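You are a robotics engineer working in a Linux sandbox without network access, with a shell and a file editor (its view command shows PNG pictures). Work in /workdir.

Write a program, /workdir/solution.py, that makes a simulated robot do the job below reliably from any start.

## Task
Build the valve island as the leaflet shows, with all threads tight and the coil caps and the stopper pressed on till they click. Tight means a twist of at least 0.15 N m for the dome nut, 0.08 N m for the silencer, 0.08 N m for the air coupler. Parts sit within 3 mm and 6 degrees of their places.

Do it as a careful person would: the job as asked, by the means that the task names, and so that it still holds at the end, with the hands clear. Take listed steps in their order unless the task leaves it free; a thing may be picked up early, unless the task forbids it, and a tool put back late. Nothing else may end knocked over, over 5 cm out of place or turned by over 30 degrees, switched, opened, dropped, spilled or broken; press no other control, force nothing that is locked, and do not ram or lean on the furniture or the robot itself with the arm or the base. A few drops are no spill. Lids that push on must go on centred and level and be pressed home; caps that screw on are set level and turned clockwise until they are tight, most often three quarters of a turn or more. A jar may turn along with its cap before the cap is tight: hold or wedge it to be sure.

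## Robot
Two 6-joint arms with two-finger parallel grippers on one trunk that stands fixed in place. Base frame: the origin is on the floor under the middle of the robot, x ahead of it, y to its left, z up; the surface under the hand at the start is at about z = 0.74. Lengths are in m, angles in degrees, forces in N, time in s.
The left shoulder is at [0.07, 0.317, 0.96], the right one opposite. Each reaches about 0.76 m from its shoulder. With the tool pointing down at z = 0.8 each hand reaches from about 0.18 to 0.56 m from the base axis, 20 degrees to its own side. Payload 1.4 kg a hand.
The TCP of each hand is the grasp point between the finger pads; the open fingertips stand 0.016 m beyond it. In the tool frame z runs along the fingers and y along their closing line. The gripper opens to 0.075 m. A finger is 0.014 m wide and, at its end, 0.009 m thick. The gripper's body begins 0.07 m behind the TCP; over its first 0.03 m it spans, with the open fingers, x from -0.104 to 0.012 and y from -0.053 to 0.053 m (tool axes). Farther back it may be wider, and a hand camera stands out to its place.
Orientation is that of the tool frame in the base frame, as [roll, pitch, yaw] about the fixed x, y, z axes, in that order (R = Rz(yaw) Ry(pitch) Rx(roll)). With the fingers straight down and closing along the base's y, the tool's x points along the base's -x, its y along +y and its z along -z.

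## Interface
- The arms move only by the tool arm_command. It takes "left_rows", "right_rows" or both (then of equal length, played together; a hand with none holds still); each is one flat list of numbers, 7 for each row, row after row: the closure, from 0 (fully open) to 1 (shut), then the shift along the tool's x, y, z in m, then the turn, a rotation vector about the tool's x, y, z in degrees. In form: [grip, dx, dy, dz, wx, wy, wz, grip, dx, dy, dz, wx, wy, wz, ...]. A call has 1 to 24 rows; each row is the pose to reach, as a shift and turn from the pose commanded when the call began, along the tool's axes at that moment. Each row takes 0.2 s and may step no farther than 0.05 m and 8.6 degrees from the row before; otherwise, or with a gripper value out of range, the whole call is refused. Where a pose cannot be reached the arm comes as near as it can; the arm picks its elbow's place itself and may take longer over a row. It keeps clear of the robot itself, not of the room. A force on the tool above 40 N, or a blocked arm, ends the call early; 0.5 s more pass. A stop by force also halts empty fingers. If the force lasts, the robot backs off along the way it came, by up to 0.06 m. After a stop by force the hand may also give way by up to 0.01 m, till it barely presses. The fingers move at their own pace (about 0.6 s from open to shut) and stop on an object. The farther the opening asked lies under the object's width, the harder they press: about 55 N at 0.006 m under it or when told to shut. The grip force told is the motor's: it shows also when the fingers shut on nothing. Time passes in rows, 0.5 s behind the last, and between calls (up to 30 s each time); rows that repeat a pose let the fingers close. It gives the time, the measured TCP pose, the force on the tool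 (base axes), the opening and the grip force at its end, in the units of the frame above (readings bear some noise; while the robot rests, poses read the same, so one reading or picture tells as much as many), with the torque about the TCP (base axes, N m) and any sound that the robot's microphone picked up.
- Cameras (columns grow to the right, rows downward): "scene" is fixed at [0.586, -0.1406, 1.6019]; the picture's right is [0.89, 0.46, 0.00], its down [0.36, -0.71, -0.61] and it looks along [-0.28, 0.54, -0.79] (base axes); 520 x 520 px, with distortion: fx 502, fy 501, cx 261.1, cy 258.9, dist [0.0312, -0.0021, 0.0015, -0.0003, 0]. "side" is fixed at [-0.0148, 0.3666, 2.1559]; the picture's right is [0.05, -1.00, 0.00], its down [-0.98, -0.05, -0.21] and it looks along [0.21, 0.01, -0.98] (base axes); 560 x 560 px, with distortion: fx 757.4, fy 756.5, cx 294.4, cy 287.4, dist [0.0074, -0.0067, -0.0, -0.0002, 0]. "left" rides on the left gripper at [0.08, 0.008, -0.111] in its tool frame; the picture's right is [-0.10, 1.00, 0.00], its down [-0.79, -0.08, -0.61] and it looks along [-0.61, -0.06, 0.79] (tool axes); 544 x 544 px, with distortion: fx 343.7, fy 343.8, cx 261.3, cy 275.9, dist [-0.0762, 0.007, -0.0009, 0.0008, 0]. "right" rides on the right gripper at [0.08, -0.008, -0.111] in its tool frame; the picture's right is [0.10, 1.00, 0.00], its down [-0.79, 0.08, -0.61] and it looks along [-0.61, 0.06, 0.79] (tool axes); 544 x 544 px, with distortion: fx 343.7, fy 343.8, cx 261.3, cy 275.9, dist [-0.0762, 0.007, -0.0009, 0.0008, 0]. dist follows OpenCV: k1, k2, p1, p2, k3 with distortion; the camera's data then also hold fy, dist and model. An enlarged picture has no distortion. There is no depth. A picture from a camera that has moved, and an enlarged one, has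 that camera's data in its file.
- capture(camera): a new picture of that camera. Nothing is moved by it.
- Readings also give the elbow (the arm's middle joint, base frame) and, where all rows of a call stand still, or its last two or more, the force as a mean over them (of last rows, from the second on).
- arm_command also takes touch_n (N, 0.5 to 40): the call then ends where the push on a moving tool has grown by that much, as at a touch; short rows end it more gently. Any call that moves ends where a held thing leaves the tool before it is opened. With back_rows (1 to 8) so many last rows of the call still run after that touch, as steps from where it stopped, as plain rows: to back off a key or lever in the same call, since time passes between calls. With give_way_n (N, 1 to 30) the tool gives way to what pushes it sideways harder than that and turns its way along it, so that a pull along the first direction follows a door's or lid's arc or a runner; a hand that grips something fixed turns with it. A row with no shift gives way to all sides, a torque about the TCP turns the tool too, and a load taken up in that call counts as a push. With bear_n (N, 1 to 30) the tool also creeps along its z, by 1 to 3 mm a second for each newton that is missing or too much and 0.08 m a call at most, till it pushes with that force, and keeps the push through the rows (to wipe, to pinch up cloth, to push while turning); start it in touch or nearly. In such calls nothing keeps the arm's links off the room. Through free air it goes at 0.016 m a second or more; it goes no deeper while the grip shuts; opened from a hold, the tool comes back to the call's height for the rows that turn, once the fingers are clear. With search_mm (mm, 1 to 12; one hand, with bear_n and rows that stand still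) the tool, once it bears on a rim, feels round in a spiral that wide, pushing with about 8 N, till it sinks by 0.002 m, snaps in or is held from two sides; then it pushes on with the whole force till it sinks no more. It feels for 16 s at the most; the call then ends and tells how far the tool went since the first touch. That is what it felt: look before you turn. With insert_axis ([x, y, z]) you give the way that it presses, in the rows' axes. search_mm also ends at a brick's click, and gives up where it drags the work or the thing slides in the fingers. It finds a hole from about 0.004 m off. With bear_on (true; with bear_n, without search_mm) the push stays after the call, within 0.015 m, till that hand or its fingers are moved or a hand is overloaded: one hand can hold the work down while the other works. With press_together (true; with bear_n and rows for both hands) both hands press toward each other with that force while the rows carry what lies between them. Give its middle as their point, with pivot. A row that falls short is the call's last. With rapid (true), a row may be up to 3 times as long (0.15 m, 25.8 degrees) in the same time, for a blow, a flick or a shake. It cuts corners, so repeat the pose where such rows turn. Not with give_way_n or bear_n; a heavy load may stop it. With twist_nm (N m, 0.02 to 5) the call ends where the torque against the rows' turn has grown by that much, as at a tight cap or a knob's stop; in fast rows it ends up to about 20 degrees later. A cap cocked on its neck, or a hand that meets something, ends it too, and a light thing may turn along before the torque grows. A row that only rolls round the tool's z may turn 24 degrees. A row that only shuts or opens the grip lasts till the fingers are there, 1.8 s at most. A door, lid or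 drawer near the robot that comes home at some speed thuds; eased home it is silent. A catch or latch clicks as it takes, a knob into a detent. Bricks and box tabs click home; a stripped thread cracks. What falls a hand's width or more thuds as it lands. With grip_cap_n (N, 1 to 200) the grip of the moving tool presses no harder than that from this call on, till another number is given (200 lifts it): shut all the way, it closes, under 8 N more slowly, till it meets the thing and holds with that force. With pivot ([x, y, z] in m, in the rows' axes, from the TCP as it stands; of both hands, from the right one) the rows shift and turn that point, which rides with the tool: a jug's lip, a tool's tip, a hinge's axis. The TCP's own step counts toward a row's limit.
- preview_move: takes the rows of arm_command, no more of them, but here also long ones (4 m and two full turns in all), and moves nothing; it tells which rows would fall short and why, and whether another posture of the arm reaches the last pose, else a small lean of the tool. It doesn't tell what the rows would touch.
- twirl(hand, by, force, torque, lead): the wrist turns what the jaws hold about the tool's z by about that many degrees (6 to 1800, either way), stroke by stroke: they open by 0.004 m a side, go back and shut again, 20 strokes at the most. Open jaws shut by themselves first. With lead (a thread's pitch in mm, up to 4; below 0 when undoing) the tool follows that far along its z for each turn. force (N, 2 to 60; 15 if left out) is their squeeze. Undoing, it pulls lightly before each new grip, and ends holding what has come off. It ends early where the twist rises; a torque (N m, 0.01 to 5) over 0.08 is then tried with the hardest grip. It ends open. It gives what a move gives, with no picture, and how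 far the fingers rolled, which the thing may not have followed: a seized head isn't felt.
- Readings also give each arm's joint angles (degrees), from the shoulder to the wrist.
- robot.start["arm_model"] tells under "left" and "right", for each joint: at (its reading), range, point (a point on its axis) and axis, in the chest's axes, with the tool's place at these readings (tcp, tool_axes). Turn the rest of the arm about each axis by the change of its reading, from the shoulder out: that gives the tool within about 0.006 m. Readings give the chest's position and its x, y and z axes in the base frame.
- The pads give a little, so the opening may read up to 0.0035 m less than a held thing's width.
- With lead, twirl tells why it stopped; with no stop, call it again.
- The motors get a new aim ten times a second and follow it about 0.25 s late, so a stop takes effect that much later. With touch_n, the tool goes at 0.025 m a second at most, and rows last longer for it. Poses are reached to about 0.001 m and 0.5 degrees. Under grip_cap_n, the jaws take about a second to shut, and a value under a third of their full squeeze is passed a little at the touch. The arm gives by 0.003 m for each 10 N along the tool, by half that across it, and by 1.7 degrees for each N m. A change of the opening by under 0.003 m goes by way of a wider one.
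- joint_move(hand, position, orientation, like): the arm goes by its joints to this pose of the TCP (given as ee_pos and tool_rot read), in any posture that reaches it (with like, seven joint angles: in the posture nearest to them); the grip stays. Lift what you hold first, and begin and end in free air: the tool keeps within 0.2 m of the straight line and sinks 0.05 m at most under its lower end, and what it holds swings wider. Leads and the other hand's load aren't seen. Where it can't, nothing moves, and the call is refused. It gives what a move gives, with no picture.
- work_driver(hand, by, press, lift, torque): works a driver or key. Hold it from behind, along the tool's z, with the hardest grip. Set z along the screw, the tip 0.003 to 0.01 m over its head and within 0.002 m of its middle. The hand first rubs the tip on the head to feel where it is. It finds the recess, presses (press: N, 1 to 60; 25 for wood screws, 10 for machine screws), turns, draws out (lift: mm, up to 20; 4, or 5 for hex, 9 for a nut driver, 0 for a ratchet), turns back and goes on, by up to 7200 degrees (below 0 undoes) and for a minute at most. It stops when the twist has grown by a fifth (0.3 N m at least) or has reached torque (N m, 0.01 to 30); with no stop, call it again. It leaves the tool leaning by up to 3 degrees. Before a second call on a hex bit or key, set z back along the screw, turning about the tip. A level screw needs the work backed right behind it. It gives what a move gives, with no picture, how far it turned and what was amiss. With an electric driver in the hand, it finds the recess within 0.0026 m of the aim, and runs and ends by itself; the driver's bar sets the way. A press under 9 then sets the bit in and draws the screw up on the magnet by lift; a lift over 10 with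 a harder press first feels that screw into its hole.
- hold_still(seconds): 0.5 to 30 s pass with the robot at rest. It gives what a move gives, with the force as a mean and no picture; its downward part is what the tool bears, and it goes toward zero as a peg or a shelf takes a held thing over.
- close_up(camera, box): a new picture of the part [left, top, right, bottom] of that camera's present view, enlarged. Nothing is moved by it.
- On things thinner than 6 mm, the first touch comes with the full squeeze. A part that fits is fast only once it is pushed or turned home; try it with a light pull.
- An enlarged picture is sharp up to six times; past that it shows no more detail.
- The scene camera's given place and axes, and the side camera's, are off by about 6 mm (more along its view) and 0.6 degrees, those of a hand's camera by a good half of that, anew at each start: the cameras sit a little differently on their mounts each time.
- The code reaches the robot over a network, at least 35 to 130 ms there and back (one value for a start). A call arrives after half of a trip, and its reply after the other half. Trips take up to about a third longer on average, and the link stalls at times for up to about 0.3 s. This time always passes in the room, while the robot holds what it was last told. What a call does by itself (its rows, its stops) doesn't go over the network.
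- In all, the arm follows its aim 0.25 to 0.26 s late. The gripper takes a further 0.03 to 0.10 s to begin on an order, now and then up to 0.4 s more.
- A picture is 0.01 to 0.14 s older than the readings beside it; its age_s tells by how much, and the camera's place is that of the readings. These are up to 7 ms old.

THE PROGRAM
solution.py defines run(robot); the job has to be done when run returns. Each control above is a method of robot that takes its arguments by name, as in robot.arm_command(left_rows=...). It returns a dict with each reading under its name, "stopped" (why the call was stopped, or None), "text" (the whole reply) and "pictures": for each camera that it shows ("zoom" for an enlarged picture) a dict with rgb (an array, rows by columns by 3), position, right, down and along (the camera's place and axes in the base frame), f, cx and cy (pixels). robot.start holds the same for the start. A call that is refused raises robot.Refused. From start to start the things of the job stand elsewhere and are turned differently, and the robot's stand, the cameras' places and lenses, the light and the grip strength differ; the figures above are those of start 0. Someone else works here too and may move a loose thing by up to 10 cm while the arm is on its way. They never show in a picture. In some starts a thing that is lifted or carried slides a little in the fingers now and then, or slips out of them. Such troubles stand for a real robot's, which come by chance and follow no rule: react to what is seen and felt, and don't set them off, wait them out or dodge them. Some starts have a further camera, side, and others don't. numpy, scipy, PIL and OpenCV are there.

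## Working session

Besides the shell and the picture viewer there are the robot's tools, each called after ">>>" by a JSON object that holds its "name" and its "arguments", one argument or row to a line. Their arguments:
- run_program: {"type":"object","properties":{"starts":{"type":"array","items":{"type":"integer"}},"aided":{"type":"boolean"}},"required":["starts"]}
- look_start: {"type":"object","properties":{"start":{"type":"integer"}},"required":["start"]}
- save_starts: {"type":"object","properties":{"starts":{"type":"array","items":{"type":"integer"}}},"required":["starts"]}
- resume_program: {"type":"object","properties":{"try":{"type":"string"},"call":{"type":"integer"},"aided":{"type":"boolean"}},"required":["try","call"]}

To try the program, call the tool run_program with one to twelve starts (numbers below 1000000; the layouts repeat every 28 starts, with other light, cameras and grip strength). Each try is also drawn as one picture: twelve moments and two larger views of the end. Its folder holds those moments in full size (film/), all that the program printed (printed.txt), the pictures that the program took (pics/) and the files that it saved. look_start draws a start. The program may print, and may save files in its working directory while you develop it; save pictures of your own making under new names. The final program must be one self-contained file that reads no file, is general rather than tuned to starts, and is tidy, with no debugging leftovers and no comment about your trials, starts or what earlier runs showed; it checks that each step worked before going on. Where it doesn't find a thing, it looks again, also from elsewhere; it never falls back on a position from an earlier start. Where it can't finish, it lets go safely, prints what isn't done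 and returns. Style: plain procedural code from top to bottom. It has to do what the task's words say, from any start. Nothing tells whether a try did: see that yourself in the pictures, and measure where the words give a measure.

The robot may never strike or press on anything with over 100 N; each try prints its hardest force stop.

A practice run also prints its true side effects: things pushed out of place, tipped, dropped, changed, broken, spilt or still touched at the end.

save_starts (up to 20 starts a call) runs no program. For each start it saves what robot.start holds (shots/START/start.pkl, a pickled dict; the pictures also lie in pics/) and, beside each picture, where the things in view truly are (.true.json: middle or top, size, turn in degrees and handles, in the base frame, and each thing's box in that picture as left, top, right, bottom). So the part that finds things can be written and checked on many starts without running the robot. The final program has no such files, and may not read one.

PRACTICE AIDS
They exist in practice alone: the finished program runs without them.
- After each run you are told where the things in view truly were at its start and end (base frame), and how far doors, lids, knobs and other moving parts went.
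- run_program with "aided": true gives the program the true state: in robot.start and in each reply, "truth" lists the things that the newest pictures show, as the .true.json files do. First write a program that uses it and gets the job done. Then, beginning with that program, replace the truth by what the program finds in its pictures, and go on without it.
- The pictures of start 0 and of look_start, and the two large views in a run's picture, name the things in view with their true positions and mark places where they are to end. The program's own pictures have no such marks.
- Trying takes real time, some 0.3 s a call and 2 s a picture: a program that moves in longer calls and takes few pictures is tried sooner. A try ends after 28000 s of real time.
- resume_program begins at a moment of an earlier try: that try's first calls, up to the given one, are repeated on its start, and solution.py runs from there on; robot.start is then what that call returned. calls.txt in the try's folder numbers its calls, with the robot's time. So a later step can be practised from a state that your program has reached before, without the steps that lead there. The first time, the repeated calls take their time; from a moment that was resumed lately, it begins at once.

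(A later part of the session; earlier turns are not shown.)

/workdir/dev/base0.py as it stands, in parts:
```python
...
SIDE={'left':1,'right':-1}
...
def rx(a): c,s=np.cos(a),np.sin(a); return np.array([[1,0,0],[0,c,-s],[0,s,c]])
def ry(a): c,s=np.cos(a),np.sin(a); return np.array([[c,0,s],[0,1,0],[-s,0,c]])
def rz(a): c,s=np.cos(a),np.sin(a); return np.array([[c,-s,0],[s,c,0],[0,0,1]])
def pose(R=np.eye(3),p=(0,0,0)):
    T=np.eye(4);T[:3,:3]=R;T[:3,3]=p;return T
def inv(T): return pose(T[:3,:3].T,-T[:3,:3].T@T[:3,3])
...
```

>>> {"name": "run_program", "arguments": {
  "starts": [16,3,19],
  "aided": true
}}

```text
start 16: the program ran to its end; ended at 182 s after 117 calls; force stops 0; side effects: none; picture: runs/005_start16/film.png
truly, at the start (base frame, m): valve manifold middle [0.355, 0.35, 0.776], turned -90.0 degrees; valve gasket middle [0.486, 0.623, 0.741], turned 66.0 degrees; air valve middle [0.372, 0.737, 0.764], turned 96.0 degrees; solenoid coil middle [0.432, 0.143, 0.753], turned 166.0 degrees; valve gasket middle [0.62, 0.537, 0.741], turned 98.0 degrees; air valve middle [0.265, 0.523, 0.764], turned 28.0 degrees; solenoid coil middle [0.36, 0.156, 0.753], turned 72.0 degrees; valve gasket middle [0.495, 0.473, 0.741], turned 156.0 degrees; air valve middle [0.462, 0.546, 0.764], turned 110.0 degrees; solenoid coil middle [0.258, 0.307, 0.753], turned -86.0 degrees; clamp bar middle [0.608, 0.226, 0.744], turned 85.0 degrees; coil cap middle [0.282, -0.078, 0.747], turned -63.0 degrees; coil cap middle [0.365, 0.076, 0.747], turned 25.0 degrees; coil cap middle [0.487, 0.055, 0.747], turned 128.0 degrees; dome nut middle [0.638, 0.25, 0.746], turned 151.0 degrees; dome nut middle [0.426, 0.347, 0.746], turned 58.0 degrees
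truly, at the end (base frame, m): valve manifold middle [0.355, 0.35, 0.776], turned -90.0 degrees; valve gasket middle [0.486, 0.623, 0.741], turned 66.0 degrees; air valve middle [0.372, 0.737, 0.764], turned 96.0 degrees; solenoid coil middle [0.432, 0.143, 0.753], turned 166.0 degrees; valve gasket middle [0.62, 0.537, 0.741], turned 98.0 degrees; air valve middle [0.265, 0.523, 0.764], turned 28.0 degrees; solenoid coil middle [0.36, 0.156, 0.753], turned 72.0 degrees; valve gasket middle [0.495, 0.473, 0.741], turned 156.0 degrees; air valve middle [0.462, 0.546, 0.764], turned 110.0 degrees; solenoid coil middle [0.258, 0.307, 0.753], turned -86.0 degrees; clamp bar middle [0.608, 0.226, 0.744], turned 85.0 degrees; coil cap middle [0.282, -0.078, 0.747], turned -63.0 degrees; coil cap middle [0.365, 0.076, 0.747], turned 25.0 degrees; coil cap middle [0.487, 0.055, 0.747], turned 128.0 degrees; dome nut middle [0.638, 0.25, 0.746], turned 151.0 degrees; dome nut middle [0.426, 0.347, 0.746], turned 58.0 degrees

start 3: the program ran to its end; ended at 169 s after 117 calls; force stops 0; side effects: none; picture: runs/005_start3/film.png
truly, at the start (base frame, m): valve manifold middle [0.408, -0.215, 0.776], turned -87.0 degrees; valve gasket middle [0.529, 0.102, 0.741], turned 167.0 degrees; air valve middle [0.644, -0.005, 0.764], turned -13.0 degrees; solenoid coil middle [0.679, -0.466, 0.753], turned -142.0 degrees; valve gasket middle [0.443, 0.244, 0.741], turned 92.0 degrees; air valve middle [0.505, -0.014, 0.764], turned -134.0 degrees; solenoid coil middle [0.552, -0.299, 0.753], turned 178.0 degrees; valve gasket middle [0.329, -0.207, 0.741], turned 5.0 degrees; air valve middle [0.607, 0.105, 0.764], turned -151.0 degrees; solenoid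 coil middle [0.493, -0.42, 0.753], turned 123.0 degrees; clamp bar middle [0.673, -0.171, 0.744], turned 100.0 degrees; coil cap middle [0.675, -0.351, 0.747], turned 144.0 degrees; coil cap middle [0.402, -0.613, 0.747], turned -177.0 degrees; coil cap middle [0.379, -0.395, 0.747], turned 96.0 degrees; dome nut middle [0.32, -0.374, 0.746], turned 60.0 degrees; dome nut middle [0.374, -0.049, 0.746], turned 59.0 degrees
truly, at the end (base frame, m): valve manifold middle [0.408, -0.215, 0.776], turned -87.0 degrees; valve gasket middle [0.529, 0.102, 0.741], turned 167.0 degrees; air valve middle [0.644, -0.005, 0.764], turned -13.0 degrees; solenoid coil middle [0.679, -0.466, 0.753], turned -142.0 degrees; valve gasket middle [0.443, 0.244, 0.741], turned 92.0 degrees; air valve middle [0.505, -0.014, 0.764], turned -134.0 degrees; solenoid coil middle [0.552, -0.299, 0.753], turned 178.0 degrees; valve gasket middle [0.329, -0.207, 0.741], turned 5.0 degrees; air valve middle [0.607, 0.105, 0.764], turned -151.0 degrees; solenoid coil middle [0.493, -0.42, 0.753], turned 123.0 degrees; clamp bar middle [0.673, -0.171, 0.744], turned 100.0 degrees; coil cap middle [0.675, -0.351, 0.747], turned 144.0 degrees; coil cap middle [0.402, -0.613, 0.747], turned -177.0 degrees; coil cap middle [0.379, -0.395, 0.747], turned 96.0 degrees; dome nut middle [0.32, -0.374, 0.746], turned 60.0 degrees; dome nut middle [0.374, -0.049, 0.746], turned 59.0 degrees

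start 19: the program ran to its end; ended at 204 s after 144 calls; force stops 0; side effects: none; picture: runs/005_start19/film.png
truly, at the start (base frame, m): valve manifold middle [0.467, -0.056, 0.776], turned -89.0 degrees; valve gasket middle [0.534, 0.288, 0.741], turned -92.0 degrees; air valve middle [0.592, 0.078, 0.764], turned 63.0 degrees; solenoid coil middle [0.549, -0.413, 0.753], turned -25.0 degrees; valve gasket middle [0.39, 0.279, 0.741], turned -82.0 degrees; air valve middle [0.602, 0.189, 0.764], turned -80.0 degrees; solenoid coil middle [0.371, -0.266, 0.753], turned 3.0 degrees; valve gasket middle [0.364, 0.045, 0.741], turned 67.0 degrees; air valve middle [0.413, 0.347, 0.764], turned -66.0 degrees; solenoid coil middle [0.412, -0.423, 0.753], turned -16.0 degrees; clamp bar middle [0.734, -0.123, 0.744], turned -110.0 degrees; coil cap middle [0.549, -0.158, 0.747], turned 145.0 degrees; coil cap middle [0.474, -0.383, 0.747], turned -149.0 degrees; coil cap middle [0.469, -0.25, 0.747], turned -114.0 degrees; dome nut middle [0.439, -0.344, 0.746], turned -156.0 degrees; dome nut middle [0.671, -0.19, 0.746], turned -71.0 degrees
truly, at the end (base frame, m): valve manifold middle [0.467, -0.056, 0.776], turned -89.0 degrees; valve gasket middle [0.534, 0.288, 0.741], turned -92.0 degrees; air valve middle [0.592, 0.078, 0.764], turned 63.0 degrees; solenoid coil middle [0.549, -0.413, 0.753], turned -25.0 degrees; valve gasket middle [0.39, 0.279, 0.741], turned -82.0 degrees; air valve middle [0.602, 0.189, 0.764], turned -80.0 degrees; solenoid coil middle [0.371, -0.266, 0.753], turned 3.0 degrees; valve gasket middle [0.364, 0.045, 0.741], turned 67.0 degrees; air valve middle [0.413, 0.347, 0.764], turned -66.0 degrees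; solenoid coil middle [0.412, -0.423, 0.753], turned -16.0 degrees; clamp bar middle [0.734, -0.123, 0.744], turned -110.0 degrees; coil cap middle [0.549, -0.158, 0.747], turned 145.0 degrees; coil cap middle [0.474, -0.383, 0.747], turned -149.0 degrees; coil cap middle [0.469, -0.25, 0.747], turned -114.0 degrees; dome nut middle [0.439, -0.344, 0.746], turned -156.0 degrees; dome nut middle [0.671, -0.19, 0.746], turned -71.0 degrees
```

```bash
cd /workdir; cat runs/005*/log.txt | cut -c1-150 | head -30; ls runs/005_start16/pics | wc -l; grep '"pic"' runs/005_start16/data.jsonl | sed -n '3p;8p'
```

```text
jmove 1.4106206893920898 1.3 clock: 1.3
left_ee_pos: [0.1525, 0.5581, 0.9962]
left_tool_rot: [179.3, 10.0, -111.5]
left_ft_force: [1.6, 1.9, 0.1]
left_moment: [-0.03, -0.01, 0.0]
left_gripper_width: 0.0749
left_gripper_force: 0.1
jmove 1.8911371231079102 3.5 clock: 3.5
left_ee_pos: [0.1513, 0.5583, 0.9944]
left_tool_rot: [179.3, 10.0, -110.6]
left_ft_force: [0.6, 1.6, 0.2]
left_moment: [0.03, 0.0, -0.05]
left_gripper_width: 0.0749
left_gripper_force: 0.1

jmove 1.6858298778533936 1.9 clock: 1.9
left_ee_pos: [0.1512, 0.5544, 0.9949]
left_tool_rot: [179.1, 8.8, -109.0]
left_ft_force: [1.0, 0.2, 1.3]
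left_moment: [0.02, 0.01, 0.03]
left_gripper_width: 0.0749
left_gripper_force: 0.1
l
jmove 1.9623899459838867 3.8 clock: 3.8
left_ee_pos: [0.1513, 0.5543, 0.9947]
left_tool_rot: [179.4, 8.8, -109.5]
left_ft_force: [1.2, 1.5, 0.8]
left_moment: [0.0, 0.05, 0.02]
left_gripper_width: 0.0749
left_gripper_force: 0.1
132
{"stopped": null, "clock": 7.2, "left_ee_pos": [0.347, 0.3035, 0.8764], "left_tool_rot": [-172.3, 32.0, -168.3], "left_ft_force": [0.6, 0.4, -0.2], "left_mean force": [1.5, 0.23, 0.1], "left_moment": [0.06, 0.07, -0.02], "left_gripper_width": 0.0749, "left_gripper_force": 0.2, "left_joint angles": [-3.9, -10.6, 0.0, 142.2, 15.8, 86.4, 6.6], "left_elbow": [0.0344, 0.2932, 1.2194], "right_ee_pos": [0.1518, -0.5546, 0.9959], "right_tool_rot": [-179.6, 9.1, 109.7], "right_ft_force": [0.4, -1.5, 0.7], "right_mean force": [0.63, -1.41, 0.96], "right_moment": [0.01, 0.01, -0.04], "right_gripper_width": 0.0753, "right_gripper_force": 0.0, "right_joint angles": [-70.0, 0.8, 0.0, 99.3, 70.7, 90.5, 0.3], "right_elbow": [0.0675, -0.3224, 1.2252], "left joints allow a turn about the tool's z of": [130.0, -110.0], "chest position": [-0.0003, -0.0001, 0.9603], "chest axes": [[1.0, 0.0, 0.0], [0.0, 1.0, 0.0], [0.0, 0.0, 1.0]], "n": 3, "cam": "left", "box": null, "pic": {"position": [0.2188, 0.2997, 0.9276], "right": [-0.0497, 0.9968, -0.0625], "down": [0.3302, 0.0754, 0.9409], "along": [0.9426, 0.0261, -0.333], "f": 343.7, "cx": 261.3, "cy": 275.9, "fy": 343.8, "dist": [-0.0762, 0.007, -0.0009, 0.0008, 0.0], "model": "radial", "age_s": 0.093}, "kind": "pic"}
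{"stopped": null, "clock": 15.6, "left_ee_pos": [0.2901, 0.4159, 0.9038], "left_tool_rot": [-180.0, 33.0, 115.3], "left_ft_force": [1.7, 0.5, 1.1], "left_mean force": [1.16, 0.66, 0.23], "left_moment": [-0.01, 0.02, 0.0], "left_gripper_width": 0.0749, "left_gripper_force": 0.1, "left_joint angles": [-38.3, 3.9, 0.0, 119.1, 65.3, 58.0, -105.3], "left_elbow": [0.0909, 0.3254, 1.2216], "right_ee_pos": [0.1518, -0.5542, 0.9956], "right_tool_rot": [-179.6, 9.1, 109.8], "right_ft_force": [0.7, -0.6, 0.7], "right_mean force": [0.41, -1.22, 0.65], "right_moment": [0.0, 0.03, -0.03], "right_gripper_width": 0.0753, "right_gripper_force": 0.0, "right_joint angles": [-70.0, 0.8, 0.0, 99.5, 70.7, 90.5, 0.3], "right_elbow": [0.0675, -0.3224, 1.2252], "left joints allow a turn about the tool's z of": [10.0, -240.0], "chest position": [-0.0003, -0.0001, 0.9603], "chest axes": [[1.0, 0.0, 0.0], [0.0, 1.0, 0.0], [0.0, 0.0, 1.0]], "n": 8, "cam": "left", "box": [122, 122, 422, 422], "pic": {"position": [0.243, 0.5336, 0.9541], "right": [0.9344, 0.3524, 0.0524], "down": [0.0713, -0.329, 0.9416], "along": [0.3491, -0.8761, -0.3326], "f": 604.1, "cx": 252.3, "cy": 278.7, "age_s": 0.077}, "kind": "pic"}
```

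```bash
cd /workdir; cat > dev/sheet.py <<'EOF'
import sys,cv2,numpy as np,glob
def sheet(ims,out,cols=4,size=450,labels=None):
    T=[]
    for k,im in enumerate(ims):
        if isinstance(im,str): 
            lab=im.split('/')[-1][:-4];im=cv2.imread(im)
        else: lab=labels[k] if labels else str(k)
        s=size/max(im.shape[:2]);im=cv2.resize(im,None,fx=s,fy=s,interpolation=cv2.INTER_AREA)
        t=np.zeros((size,size,3),np.uint8);t[:im.shape[0],:im.shape[1]]=im[:size,:size]
        cv2.putText(t,lab,(4,16),0,.5,(0,0,255),1,cv2.LINE_AA);T.append(t)
    while len(T)%cols:T.append(T[0]*0)
    cv2.imwrite(out,np.vstack([np.hstack(T[i:i+cols]) for i in range(0,len(T),cols)]))
if __name__=='__main__':
    d=sys.argv[1];cols=int(sys.argv[2]);size=int(sys.argv[3])
    fs=[glob.glob(f'{d}/pics/{int(n):03d}_*.png')[0] for n in sys.argv[4:]]
    sheet(fs,'/workdir/pics/s.png',cols,size)
EOF
python3 dev/sheet.py runs/005_start16 4 400 $(seq 3 14)
```

```text
Traceback (most recent call last):
  File "/workdir/dev/sheet.py", line 15, in <module>
    fs=[glob.glob(f'{d}/pics/{int(n):03d}_*.png')[0] for n in sys.argv[4:]]
        ~~~~~~~~~~~~~~~~~~~~~~~~~~~~~~~~~~~~~~~~~^^^
IndexError: list index out of range
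```

View /workdir/pics/s.png

```text
The path /workdir/pics/s.png does not exist. Please provide a valid path.
```

```bash
cd /workdir; ls runs/005_start16/pics | grep png | head -20 | tr '\n' ' '; head -12 runs/005_start16/calls.txt
```

```text
000_left.png 000_right.png 000_scene.png 000_side.png 003_scene.png 004_side.png 006_left.png 009_left.png 011_left.png 013_left.png 016_left.png 017_zoom.png 020_left.png 022_left.png 025_left.png 027_left.png 030_left.png 031_zoom.png 034_left.png 036_left.png 1 1.3 s joint_move
2 3.5 s joint_move
3 3.5 s capture
4 3.6 s capture
5 7.2 s arm_command
6 7.2 s capture
7 9.2 s arm_command
8 9.2 s capture
9 10.8 s arm_command
10 10.9 s capture
11 12.5 s arm_command
12 12.5 s capture
```

```bash
cd /workdir; cat >> dev/sheet.py <<'EOF'
EOF
python3 - <<'EOF'
import sys,glob;sys.path.insert(0,'dev')
from sheet import sheet
fs=sorted(glob.glob('runs/005_start16/pics/*.png'))[6:18]
sheet(fs,'pics/s.png',4,400)
EOF
```

```text
(no output)
```

View /workdir/pics/s.png

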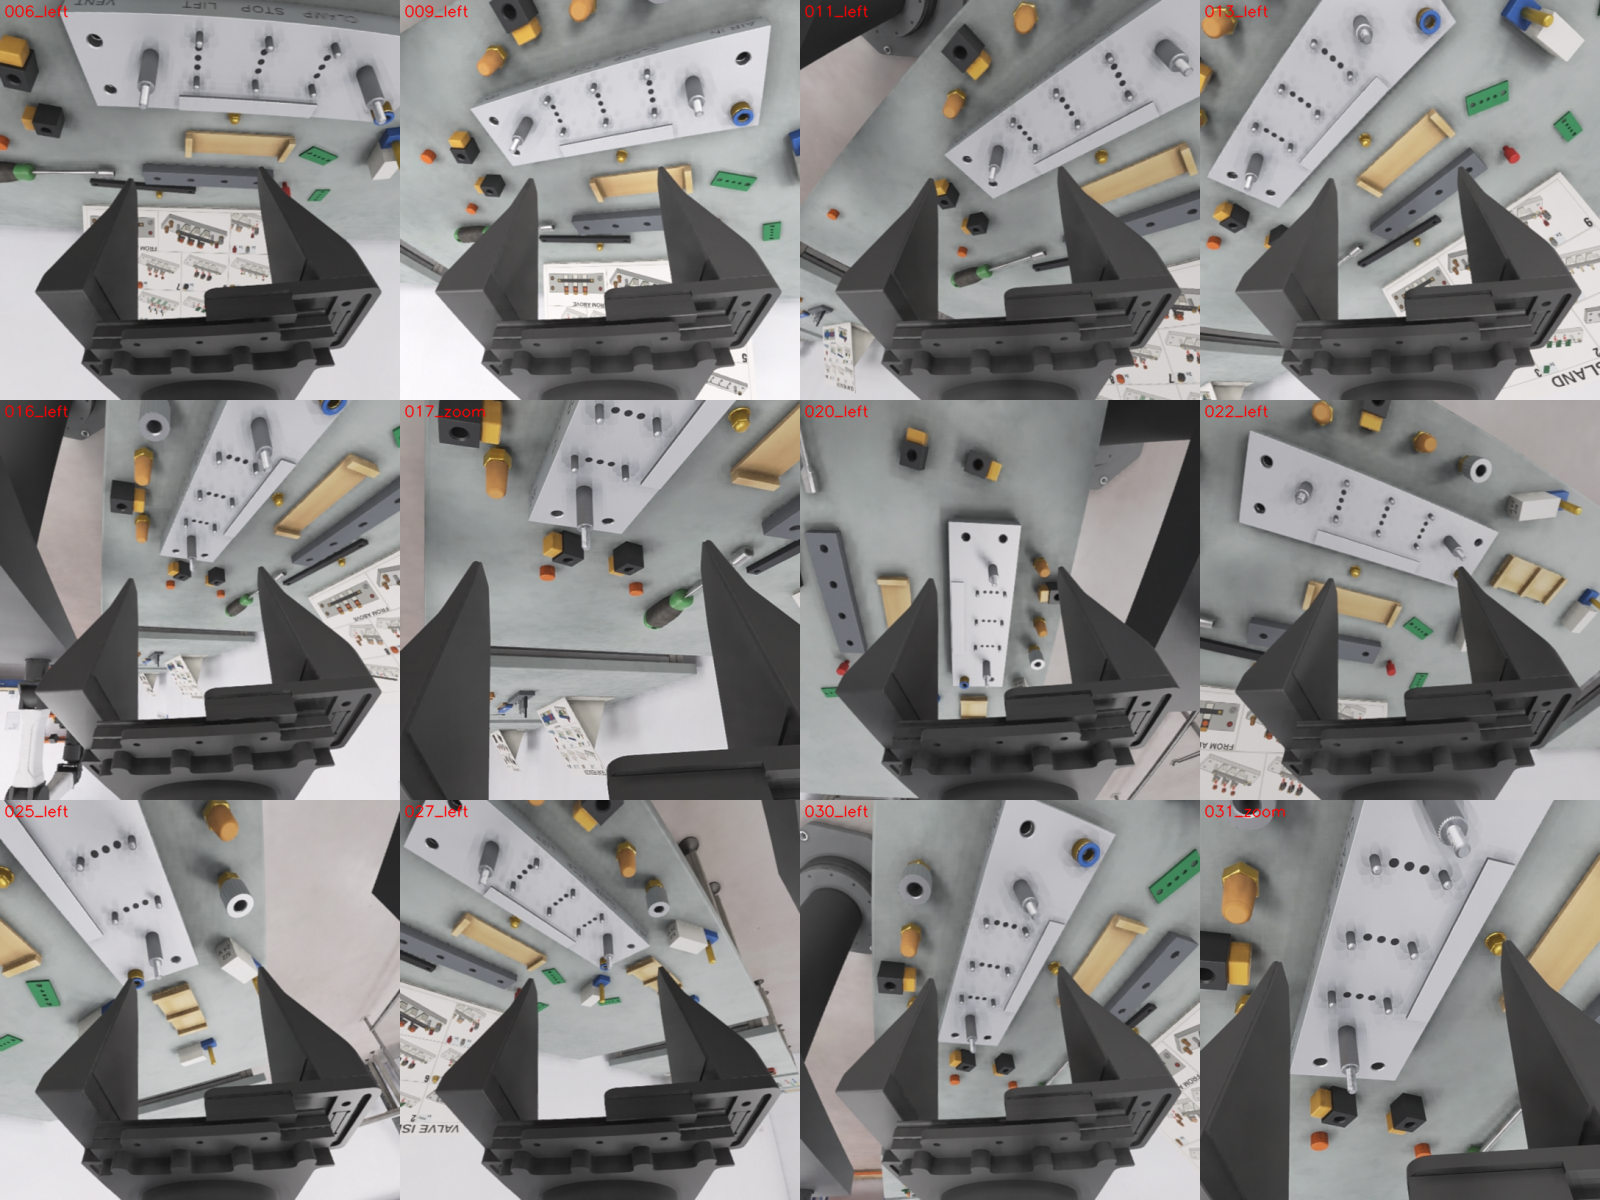

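```bash
cd /workdir; cat > dev/data.py <<'EOF'
import json,glob,cv2,numpy as np
def load(run):
    out=[]
    for k,l in enumerate(open(run+'/data.jsonl')):
        d=json.loads(l);d['call']=k+1
        if d['kind']=='pic': d['file']=glob.glob(f'{run}/pics/{k+1:03d}_*.png')[0]
        out.append(d)
    return out
def pic(d):
    p={k:(np.array(v) if isinstance(v,list) else v) for k,v in d['pic'].items()};p['rgb']=cv2.imread(d['file'])[:,:,::-1].copy();return p
EOF
python3 - <<'EOF'
import sys,cv2,numpy as np;sys.path.insert(0,'dev')
from data import *
L=load('runs/005_start16');d=L[21];p=pic(d)
g=cv2.cvtColor(p['rgb'],cv2.COLOR_RGB2GRAY).astype(np.float32)
c=np.array([[50,431],[297,532],[283,587],[40,521]],np.float32);c[:,1]-=400;c*=544/400
c=cv2.cornerSubPix(g,c.reshape(-1,1,2).copy(),(5,5),(-1,-1),(3,50,.001)).reshape(-1,2);print(c)
K=np.array([[p['f'],0,p['cx']],[0,p['fy'],p['cy']],[0,0,1]])
im=cv2.resize(p['rgb'][:300,30:450,::-1],None,fx=3.5,fy=3.5,interpolation=cv2.INTER_CUBIC)
for x,y in c: cv2.circle(im,(int((x-30+.5)*3.5),int((y+.5)*3.5)),3,(0,0,255),-1)
cv2.imwrite('pics/s.png',im)
EOF
```

```text
Traceback (most recent call last):
  File "<stdin>", line 3, in <module>
  File "/workdir/dev/data.py", line 6, in load
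    if d['kind']=='pic': d['file']=glob.glob(f'{run}/pics/{k+1:03d}_*.png')[0]
                                   ~~~~~~~~~~~~~~~~~~~~~~~~~~~~~~~~~~~~~~~~^^^
IndexError: list index out of range
```

View /workdir/pics/s.png

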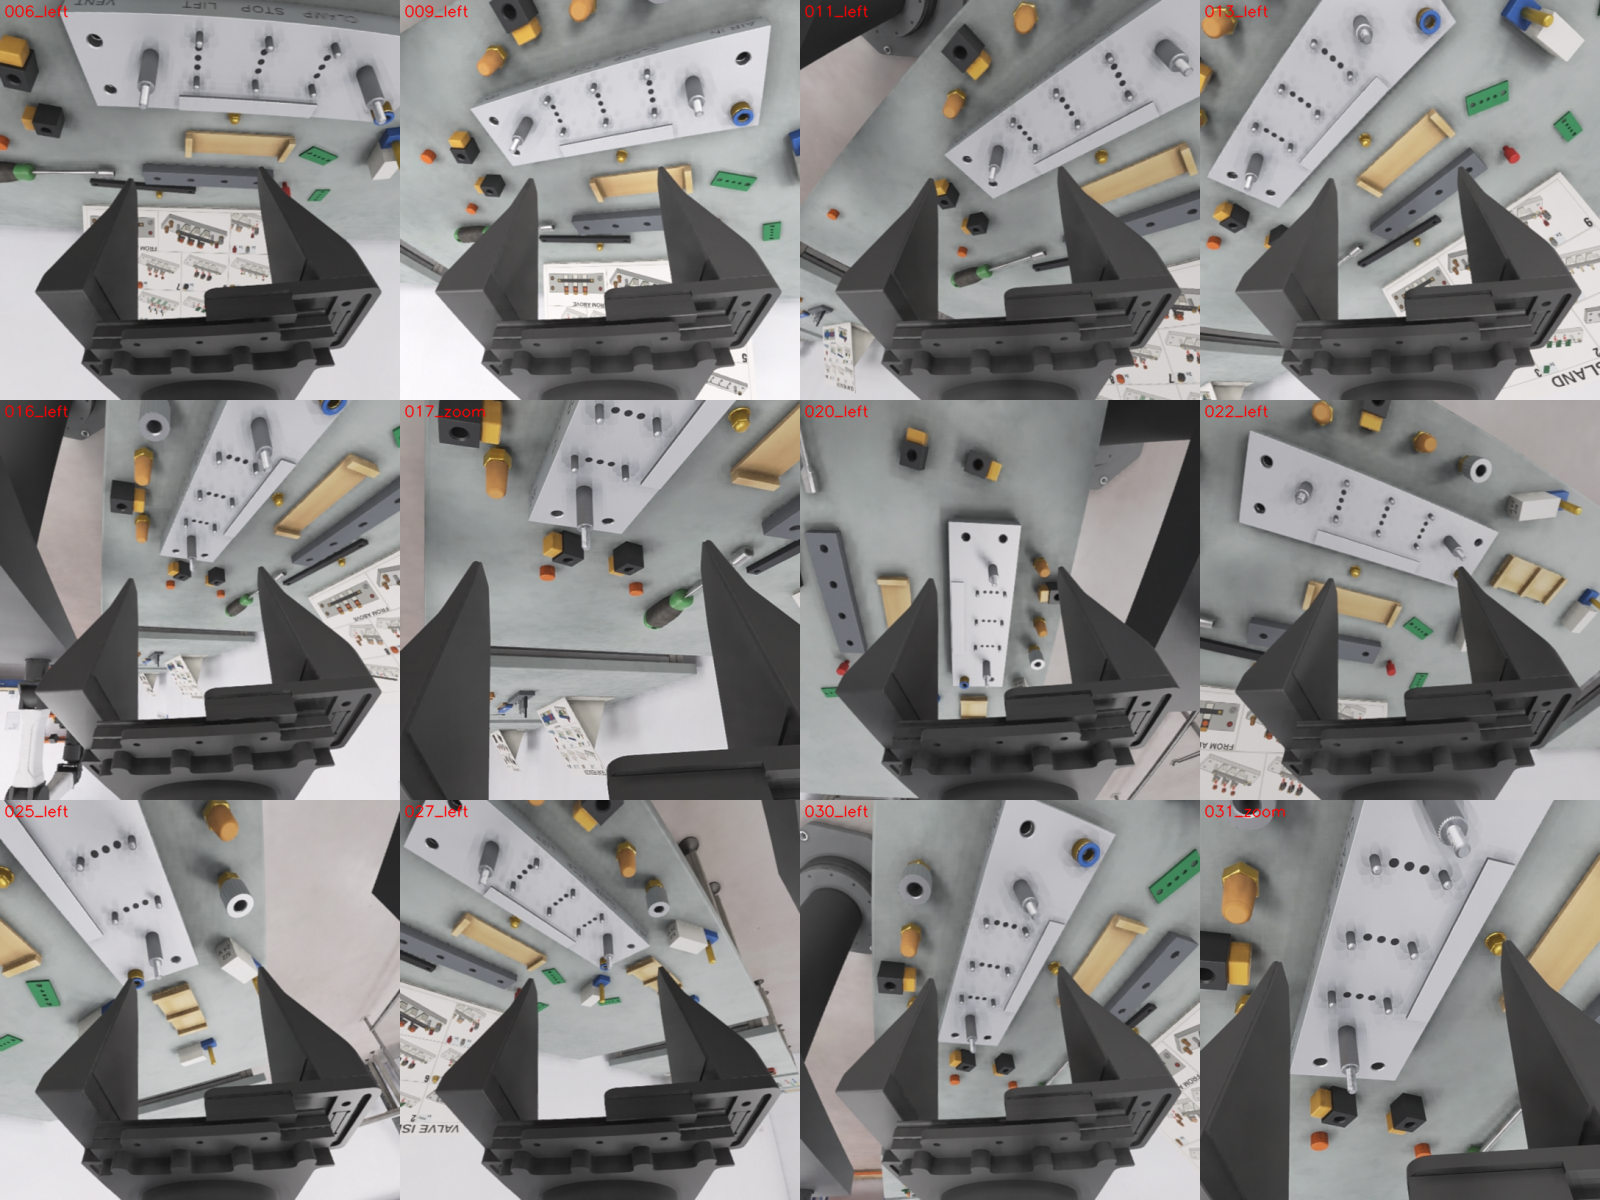

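```bash
cd /workdir; rm pics/s.png; cat > dev/data.py <<'EOF'
import json,glob,cv2,numpy as np
def load(run):
    out=[];fs=sorted(glob.glob(run+'/pics/*.png'),key=lambda f:int(f.split('/')[-1].split('_')[0]));fs=[f for f in fs if '/000_' not in f]
    for k,l in enumerate(open(run+'/data.jsonl')):
        d=json.loads(l);d['call']=k+1
        if d['kind']=='pic': d['file']=fs[d['n']-1]
        out.append(d)
    return out
def pic(d):
    p={k:(np.array(v) if isinstance(v,list) else v) for k,v in d['pic'].items()};p['rgb']=cv2.imread(d['file'])[:,:,::-1].copy();return p
EOF
python3 - <<'EOF'
import sys,cv2,numpy as np;sys.path.insert(0,'dev')
from data import *
L=load('runs/005_start16');d=[x for x in L if x.get('file','').endswith('022_left.png')][0];p=pic(d)
g=cv2.cvtColor(p['rgb'],cv2.COLOR_RGB2GRAY).astype(np.float32)
c=np.array([[50,431],[297,532],[268,588],[40,521]],np.float32);c[:,1]-=400;c*=544/400
c=cv2.cornerSubPix(g,c.reshape(-1,1,2).copy(),(5,5),(-1,-1),(3,50,.001)).reshape(-1,2);print(c)
im=cv2.resize(p['rgb'][20:280,40:430,::-1],None,fx=3,fy=3,interpolation=cv2.INTER_CUBIC)
for x,y in c: cv2.circle(im,(int((x-40+.5)*3),int((y-20+.5)*3)),3,(0,0,255),-1)
cv2.imwrite('pics/s.png',im)
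EOF
```

```text
[[ 67.542816  40.945896]
 [405.89737  179.84467 ]
 [364.48     255.68001 ]
 [ 52.872314 165.71155 ]]
```

View /workdir/pics/s.png

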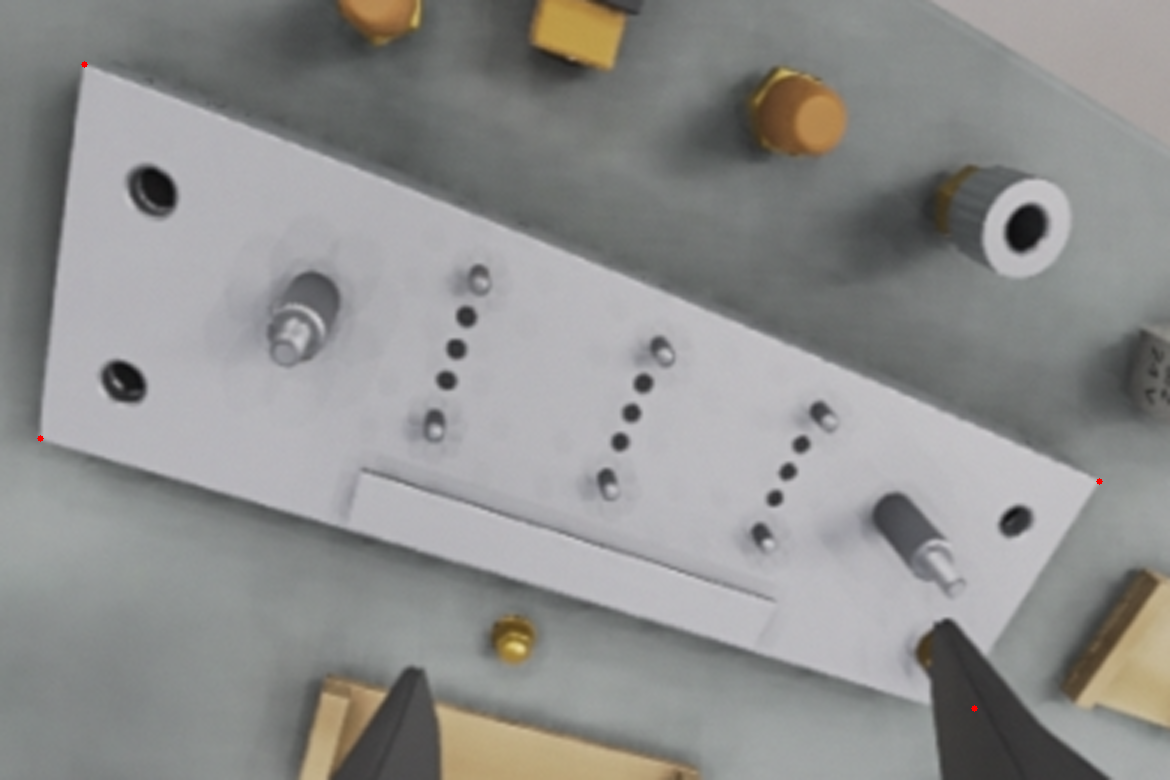

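```bash
cd /workdir; python3 - <<'EOF'
import sys,cv2,numpy as np;sys.path.insert(0,'dev')
from data import *
np.set_printoptions(precision=1,suppress=True)
L=load('runs/005_start16');d=[x for x in L if x.get('file','').endswith('022_left.png')][0];p=pic(d)
K=np.array([[p['f'],0,p['cx']],[0,p['fy'],p['cy']],[0,0,1]])
def u(*P): 
    P=np.array(P,float)/3-.5+[40,20];return np.c_[cv2.undistortPoints(P.reshape(-1,1,2),K,p['dist']).reshape(-1,2),np.ones(len(P))]
a,b,c,e,f=u((84,64),(1099,481),(41,438),(925,702),(990,650))
q=np.cross(np.cross(c,e),np.cross(b,f));q/=q[2]
X=np.array([[135,-42,0],[-135,-42,0],[135,42,0],[-135,42,0]],float)
ok,r,t=cv2.solvePnP(X,np.array([a,b,c,q])[:,:2].copy(),np.eye(3),None,flags=cv2.SOLVEPNP_IPPE)
r,t=cv2.solvePnPRefineLM(X,np.array([a,b,c,q])[:,:2].copy(),np.eye(3),None,r,t)
R=cv2.Rodrigues(r)[0];C=-R.T@t.ravel();print(C,p['position']*1000,(cv2.projectPoints(X,r,t,np.eye(3),None)[0].reshape(-1,2)-np.array([a,b,c,q])[:,:2])*344)
def bp(P,z=0):
    v=u(*P)@R;return C+v*((z-C[2])/v[:,2])[:,None]
print(bp([(153,190),(124,381),(1016,521),(466,316),(456,348),(446,380),(644,383),(631,412),(620,441),(801,443),(788,470),(775,497)]))
print('ledge',bp([(361,470),(776,600),(347,525),(758,645)],2))
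print('pins',bp([(480,274),(435,420),(660,346),(607,480),(820,410),(761,533),(316,294),(893,511)]))
for z in(46,50,54):print(bp([(285,354),(955,587)],z))
for z in(6,8,10):print(bp([(478,286),(433,433),(665,359),(611,492),(828,423),(767,545)],z)[:,:2].ravel())
EOF
```

```text
[ 62.3 -79.1 261.5] [ 275.3  288.3 1020. ] [[ 0.1 -0. ]
 [ 0.3 -0.3]
 [ 0.   0.1]
 [-0.4  0.2]]
[[ 118.   -22.5    0. ]
 [ 118.    21.6    0. ]
 [-117.6  -22.2    0. ]
 [  46.1  -19.9    0. ]
 [  46.2  -12.     0. ]
 [  46.2   -3.8    0. ]
 [  -0.2  -20.     0. ]
 [   0.1  -12.     0. ]
 [   0.    -3.9    0. ]
 [ -45.9  -20.2    0. ]
 [ -45.9  -12.2    0. ]
 [ -46.    -4.     0. ]]
ledge [[ 60.   24.6   2. ]
 [-59.7  23.7   2. ]
 [ 59.9  40.3   2. ]
 [-61.3  39.    2. ]]
pins [[ 45.9 -30.1   0. ]
 [ 46.    6.7   0. ]
 [ -0.4 -29.8   0. ]
 [ -0.6   7.1   0. ]
 [-46.6 -29.9   0. ]
 [-47.    6.9   0. ]
 [ 80.  -12.8   0. ]
 [-80.3 -12.    0. ]]
[[ 80.  -11.4  46. ]
 [-80.9 -11.8  46. ]]
[[ 79.7 -12.7  50. ]
 [-78.3 -13.   50. ]]
[[ 79.3 -13.9  54. ]
 [-75.6 -14.3  54. ]]
[ 45.9 -28.6  45.9   8.   -1.4 -28.5  -1.4   7.8 -47.7 -28.8 -47.7   7.6]
[ 46.  -29.   46.    7.3  -0.9 -28.9  -0.9   7.1 -46.9 -29.2 -46.8   6.9]
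[ 46.1 -29.4  46.2   6.7  -0.4 -29.3  -0.4   6.4 -46.  -29.6 -46.    6.2]
```

```bash
cd /workdir; cat > dev/eng0.py <<'EOF'
import numpy as np, cv2
from types import SimpleNamespace as NS
from base0 import rx,ry,rz,pose,inv,D,Rot
MM=1e-3
def shift(x): return pose(cv2.Rodrigues(np.array(x[3:6],float))[0],x[:3])
def apply(T,P): return P@T[:3,:3].T+T[:3,3]
def solid(lower,upper,z0,z1,stuff,holes=(),round_=None):
    a=np.c_[lower,np.full(len(lower),z0)]*MM;b=np.c_[upper,np.full(len(upper),z1)]*MM
    n=np.cross(np.roll(a,-1,0)-a,b-a);n/=np.linalg.norm(n,axis=1)[:,None]
    n=np.vstack([[0,0,1],[0,0,-1],n]);off=np.r_[z1*MM,-z0*MM,(n[2:]*a).sum(1)]
    pts=np.vstack([a,b]);mid=pts.mean(0)
    return NS(a=a,b=b,n=n,off=off,z0=z0*MM,z1=z1*MM,stuff=stuff,holes=np.array(holes,float).reshape(-1,4)*MM,round=round_,mid=mid,rad=np.linalg.norm(pts-mid,axis=1).max())
def block(x0,x1,y0,y1,z0,z1,stuff,holes=()):
    p=np.array([[x0,y0],[x1,y0],[x1,y1],[x0,y1]],float);return solid(p,p,z0,z1,stuff,holes)
def ring(n,ph=0.): t=ph+np.arange(n)*2*np.pi/n;return np.c_[np.cos(t),np.sin(t)]
def cone(x,y,r0,r1,z0,z1,stuff,holes=()):
    return solid([x,y]+ring(20)*r0*1.006,[x,y]+ring(20)*r1*1.006,z0,z1,stuff,holes,np.array([x,y,r0,r1])*MM)
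def hexagon(af,z0,z1,stuff,ph=0.): p=ring(6,ph)*af/np.sqrt(3);return solid(p,p,z0,z1,stuff)
def cast(bodies,rays):
    """bodies: (part->camera, solids); rays unit, camera frame"""
    N=len(rays);depth=np.full(N,np.inf);label=np.full((N,3),-1)
    for i,(T,solids) in enumerate(bodies):
        o=-T[:3,:3].T@T[:3,3];dirs=rays@T[:3,:3]
        for j,s in enumerate(solids):
            c=s.mid-o;k=np.flatnonzero(dirs@c>np.sqrt(max(c@c-s.rad**2,0))) if c@c>s.rad**2 else np.arange(N)
            if not len(k):continue
            d=dirs[k];nd=d@s.n.T;t=(s.off-s.n@o)/np.where(nd==0,1e-12,nd)
            tin=np.where(nd<0,t,-np.inf);face=tin.argmax(1);near=tin.max(1)
            hit=(near<np.where(nd>=0,t,np.inf).min(1))&(near>0)&(near<depth[k])
            if s.round is not None: face=np.minimum(face,2)
            for m,(x,y,r,z) in enumerate(s.holes):
                top=o[:2]+d[:,:2]*t[:,:1]-[x,y];low=o[:2]+d[:,:2]*t[:,1:2]-[x,y]
                a=(top**2).sum(1)<r*r;b=((low**2).sum(1)<r*r)&(z<=s.z0)
                face=np.where((a&(face==0))|(b&(face==1)),50+m,face);hit&=~(a&b)
            k=k[hit];depth[k]=near[hit];label[k]=np.c_[np.full(len(k),i),np.full(len(k),j),face[hit]]
    return depth,label
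def outline(s,eye,step):
    P=[];T=[]
    def line(a,b):
        n=max(int(np.linalg.norm(b-a)/step),1);P.append(a+(b-a)*((np.arange(n)+.5)/n)[:,None]);T.append(np.tile(b-a,(n,1)))
    def circle(x,y,r,z):
        c=ring(max(int(2*np.pi*r/step),10));P.append(np.c_[[x,y]+r*c,np.full(len(c),z)]);T.append(np.c_[-c[:,1],c[:,0],0*c[:,0]])
    if s.round is None:
        for k in range(len(s.a)): line(s.a[k-1],s.a[k]);line(s.b[k-1],s.b[k]);line(s.a[k],s.b[k])
    else:
        x,y,r0,r1=s.round;circle(x,y,r0,s.z0);circle(x,y,r1,s.z1)
        c=(r0+(r1-r0)*(eye[2]-s.z0)/(s.z1-s.z0))/np.hypot(eye[0]-x,eye[1]-y)
        if abs(c)<1:
            for t in np.arctan2(eye[1]-y,eye[0]-x)+np.array([-1,1])*np.arccos(c):
                line(np.array([x+r0*np.cos(t),y+r0*np.sin(t),s.z0]),np.array([x+r1*np.cos(t),y+r1*np.sin(t),s.z1]))
    for x,y,r,z in s.holes:
        circle(x,y,r,s.z1)
        if z<=s.z0:circle(x,y,r,s.z0)
    P=np.vstack(P);T=np.vstack(T);return P,T/np.linalg.norm(T,axis=1)[:,None]
def view_of(p):
    R=np.array([p['right'],p['down'],p['along']]).T;u,_,vt=np.linalg.svd(R)
    return NS(T=pose(u@vt,p['position']),f=np.array([p['f'],p.get('fy',p['f'])]),c=np.array([p['cx'],p['cy']]),dist=np.array(p.get('dist',np.zeros(5))),rgb=p['rgb'],img=p['rgb'].astype(np.float32),mask=None)
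def project(v,P):
    z=np.maximum(P[...,2],1e-3);x=P[...,0]/z;y=P[...,1]/z;r=np.minimum(x*x+y*y,2.);k1,k2,p1,p2,k3=v.dist
    g=1+r*(k1+r*(k2+r*k3))
    return np.stack([x*g+2*p1*x*y+p2*(r+2*x*x),y*g+p1*(r+2*y*y)+2*p2*x*y],-1)*v.f+v.c
def rays_of(v,px):
    q=cv2.undistortPoints(((np.asarray(px,float).reshape(-1,2)-v.c)/v.f).reshape(-1,1,2),np.eye(3),v.dist).reshape(-1,2)
    q=np.c_[q,np.ones(len(q))];return q/np.linalg.norm(q,axis=1)[:,None]
def sample(img,px): return cv2.remap(img,px[...,0].astype(np.float32),px[...,1].astype(np.float32),cv2.INTER_LINEAR,borderMode=cv2.BORDER_REPLICATE)
def edges(v,T,solids,others=(),gap=4.,side=1.2):
    eye=inv(T)[:3,3];out=[]
    for j,s in enumerate(solids):
        P,t=outline(s,eye,gap*np.linalg.norm(eye-s.mid)/v.f[0]);out.append((P,t,np.full(len(P),j)))
    P,t,own=[np.concatenate(x) for x in zip(*out)]
    C=apply(T,P);px=project(v,C);h,w=v.rgb.shape[:2]
    ok=(C[:,2]>.02)&(px>2).all(1)&(px<[w-3,h-3]).all(1)
    if v.mask is not None: ok&=v.mask[np.clip(px[:,1],0,h-1).astype(int),np.clip(px[:,0],0,w-1).astype(int)]==0
    P,t,own,C,px=P[ok],t[ok],own[ok],C[ok],px[ok]
    if not len(P):return None
    d=project(v,apply(T,P+1e-4*t))-px;n=np.c_[-d[:,1],d[:,0]]/(np.linalg.norm(d,axis=1)[:,None]+1e-12)
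    side=np.maximum(side,2.5e-4*v.f[0]/C[:,2])[:,None]
    dep,lab=cast([(T,solids),*others],rays_of(v,np.vstack([px-n*side,px+n*side])));N=len(P)
    dist=np.linalg.norm(C,axis=1);la,lb=lab[:N],lab[N:]
    mine=lambda l:(l[:,0]==0)&(l[:,1]==own)
    ok=(la!=lb).any(1)&(mine(la)|mine(lb))&(np.minimum(dep[:N],dep[N:])>dist-.002)
    flip=~mine(la)|(mine(lb)&(la[:,2]>lb[:,2]));n[flip]*=-1
    la,lb=np.where(flip[:,None],lb,la),np.where(flip[:,None],la,lb)
    return NS(v=v,P=P[ok],px=px[ok],n=n[ok],la=la[ok],lb=lb[ok],solids=solids)
def profiles(e,reach,w=1.):
    s=np.arange(-reach-2*w,reach+2*w+.01,w/2);t=np.c_[e.n[:,1],-e.n[:,0]]
    base=e.px[:,None]+s[None,:,None]*e.n[:,None]
    I=sum(sample(e.v.img,base+k*w*t[:,None]) for k in(-1,0,1))/3
    g=I[:,6:-2]-I[:,2:-6];e.s=s[4:-4];m=np.linalg.norm(g,axis=2)/(I[:,4:-4].mean(2)*.25+30)
    hole=e.lb[:,2]>=50
    m=np.where(hole[:,None],m*(g.sum(2)<0),m)
    peak=np.zeros(m.shape,bool);peak[:,1:-1]=(m[:,1:-1]>m[:,:-2])&(m[:,1:-1]>=m[:,2:])
    sub=np.zeros(m.shape);sub[:,1:-1]=.5*(m[:,:-2]-m[:,2:])/np.minimum(m[:,:-2]-2*m[:,1:-1]+m[:,2:],-1e-6)
    e.at=e.s+np.clip(sub,-.5,.5)*w/2;e.score=peak*m*m/(m*m+.3**2)*np.sqrt(np.minimum(m,2)/2);e.wt=np.where(hole,2.,1.)
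    return e
def fit(sets,place,x,prior,sigmas,x0=None):
    x=np.array(x,float);x0=np.zeros(len(x)) if x0 is None else x0
    def res(x):return [((project(e.v,apply(T,e.P))-e.px)*e.n).sum(1) for e,T in zip(sets,place(x))]
    for k,sg in enumerate(sigmas):
        r=res(x)
        if k%3==0:J=np.stack([(np.concatenate(res(x+1e-5*d))-np.concatenate(r))/1e-5 for d in np.eye(len(x))],1)
        E=[];W=[];Q=[]
        for e,ri in zip(sets,r):
            d=e.at-ri[:,None];w=e.score*np.exp(-.5*(d/sg)**2);t=w.sum(1)
            E.append((w*d).sum(1)/(t+1e-9));W.append(e.wt*t/(t+.15));Q.append(t/(t+.15))
        E,W=np.concatenate(E),np.concatenate(W)/max(sg,.7)**2
        H=J.T@(J*W[:,None]);x+=np.linalg.solve(H+prior,J.T@(W*E)-prior@(x-x0))
    return x,H,np.concatenate(Q).mean(),np.sqrt((W*E*E).sum()/W.sum())
def draw(v,e,im=None,k=1,col=(0,0,255)):
    if im is None: im=cv2.resize(v.rgb[:,:,::-1],None,fx=k,fy=k,interpolation=cv2.INTER_CUBIC)
    if e is not None:
        for p in e.px: cv2.circle(im,tuple(int(round(((x+.5)*k-.5)*16)) for x in p),10,col,-1,cv2.LINE_AA,4)
    return im
def manifold(g=None):
    g=g or dict(th=24,pr=2.3,hr=5,pinr=2,pinh=10,postr=6,posth=32,studr=3,ly0=24,ly1=40,lh=3,lx=60,fr=7,fh=8,br=7,bh=12)
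    th=g['th']
    holes=[(x,y,g['pr'],th-1) for x in(-46,0,46) for y in(-20,-12,-4)]+[(x,y,g['hr'],th-10) for x,y in((118,22),(118,-22),(-118,-22))]
    S=[block(-135,135,-42,42,0,th,'alu',holes),block(-g['lx'],g['lx'],g['ly0'],g['ly1'],th,th+g['lh'],'alu')]
    S+=[cone(x,y,g['pinr'],g['pinr'],th,th+g['pinh'],'steel') for x in(-46,0,46) for y in(-30,6)]
    for x in(-80,80):S+=[cone(x,-12,g['postr'],g['postr'],th,th+g['posth'],'steel'),cone(x,-12,g['studr'],g['studr'],th+g['posth'],72,'steel')]
    S+=[cone(-118,22,g['fr'],g['fr'],th,th+g['fh'],'brass'),cone(-118,22,g['br'],g['br'],th+g['fh'],th+g['bh'],'blue',[(-118,22,4,th)])]
    return S
EOF
cat > dev/cal1.py <<'EOF'
import sys,pickle,time;sys.path.insert(0,'/workdir/dev')
from eng0 import *;from data import *;from base0 import *;from sheet import sheet
def gripmask(L,h):
    A=np.array([pic(d)['rgb'].max(2) for d in L if d['kind']=='pic' and d['cam']==h and d['box'] is None])
    return cv2.dilate(cv2.morphologyEx((np.percentile(A,80,axis=0)<135).astype(np.uint8),cv2.MORPH_OPEN,np.ones((3,3))),np.ones((9,9)))
def coarse(v,T,S):
    gray=cv2.cvtColor(v.rgb,cv2.COLOR_RGB2GRAY).astype(np.float32);best=(-1,)
    gs=cv2.GaussianBlur(gray,(0,0),1.5);gx=cv2.Sobel(gs,-1,1,0)/8;gy=cv2.Sobel(gs,-1,0,1)/8;m=np.hypot(gx,gy)+4;gx=gx/m*(1-v.mask);gy=gy/m*(1-v.mask)
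    g=np.arange(-.12,.121,.006)
    for rot in np.arange(-6,7,2)*D:
        T1=pose(rz(rot))@T;e=edges(v,T1,S[:1],[(T1,S[1:])],6)
        if e is None:continue
        C=apply(T1,e.P);hole=e.lb[:,2]>=50
        for a in g:
            Rs=np.array([rx(a)@ry(b) for b in g]);px=project(v,np.einsum('kij,nj->kni',Rs,C))
            ins=(px>0).all(2)&(px<543).all(2)
            s=(sample(gx,px)*e.n[:,0]+sample(gy,px)*e.n[:,1])*ins;s=np.where(hole,-s,abs(s)*.7).sum(1)/len(C);k=s.argmax()
            if s[k]>best[0]:best=(s[k],pose(Rs[k])@T1)
    return best[1]
if __name__=='__main__':
  for run in sys.argv[1:]:
    L=load(run);m=json.load(open(run+'/truth.json'))[0];M=pose(rz(m['yaw']*D),[*m['centre'][:2],.74]);S=manifold();out=[];ims=[];masks={}
    for d in L:
        if d['kind']!='pic' or d['cam'] not in SIDE or d['box']:continue
        h=d['cam']
        if h not in masks:masks[h]=gripmask(L,h)
        v=view_of(pic(d));v.mask=masks[h];T=inv(v.T)@M;t0=time.time()
        try:T=coarse(v,T,S)
        except IndexError: continue
        for reach,sig in((12,[5,5,4,4,3,3,2,2,2]),(5,[2,2,1.5,1,1,1]),(3,[1,.7,.7,.7,.7,.7])):
            e=profiles(edges(v,T,S[:1],[(T,S[1:])],3),reach);keep=e.P[:,2]>.023
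            e.wt=e.wt*keep
            x,H,q,rms=fit([e],lambda x:[shift(x)@T],np.zeros(6),np.diag([1/.02**2]*3+[1/.1**2]*3),sig);T=shift(x)@T
        e=edges(v,T,S,[],3);ims.append(draw(v,e));out.append(dict(d=d,T=T,H=H,q=q,rms=rms,M=M,n=keep.sum()))
    print(run,np.round([o['q'] for o in out],2),np.round(np.median([o['rms'] for o in out]),2))
    pickle.dump((out,masks),open(run+'/fit.pkl','wb'));sheet(ims[:6],'/workdir/pics/s.png',3,544)
EOF
rm -f pics/s.png; time OMP_NUM_THREADS=1 python3 dev/cal1.py runs/005_start3 runs/005_start19 runs/005_start16
```

```text
runs/005_start3 [0.78 0.69 0.72 0.84 0.79 0.84 0.85 0.84 0.83 0.84 0.85 0.84 0.66 0.84
 0.66 0.74 0.85 0.85 0.85 0.85 0.85 0.74 0.72 0.71 0.66 0.83 0.85 0.75
 0.82 0.84 0.85 0.86 0.71 0.75 0.83 0.86 0.83 0.78 0.83 0.85 0.86 0.85
 0.85 0.81 0.71 0.83 0.85 0.83 0.85 0.73] 0.34
runs/005_start19 [0.8  0.83 0.83 0.62 0.66 0.84 0.71 0.82 0.74 0.84 0.67 0.81 0.72 0.81
 0.82 0.83 0.82 0.83 0.79 0.82 0.72 0.81 0.81 0.82 0.76 0.63 0.83 0.79
 0.81 0.61 0.86 0.79 0.71 0.68 0.84 0.56 0.67 0.84 0.84 0.85 0.83 0.85
 0.85 0.86 0.8  0.71 0.84 0.85 0.86 0.86 0.84 0.86 0.86 0.84 0.85 0.7
 0.85 0.7  0.72 0.69] 0.36
runs/005_start16 [0.79 0.76 0.83 0.84 0.82 0.84 0.84 0.84 0.76 0.82 0.84 0.83 0.69 0.84
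 0.71 0.81 0.84 0.83 0.84 0.85 0.84 0.79 0.85 0.77 0.66 0.72 0.82 0.83
 0.73 0.83 0.84 0.84 0.85 0.68 0.82 0.81 0.85 0.83 0.82 0.81 0.84 0.86
 0.85 0.85 0.83 0.71 0.83 0.84 0.83 0.83] 0.36
real	1m31.423s
user	1m30.584s
sys	0m0.448s
```

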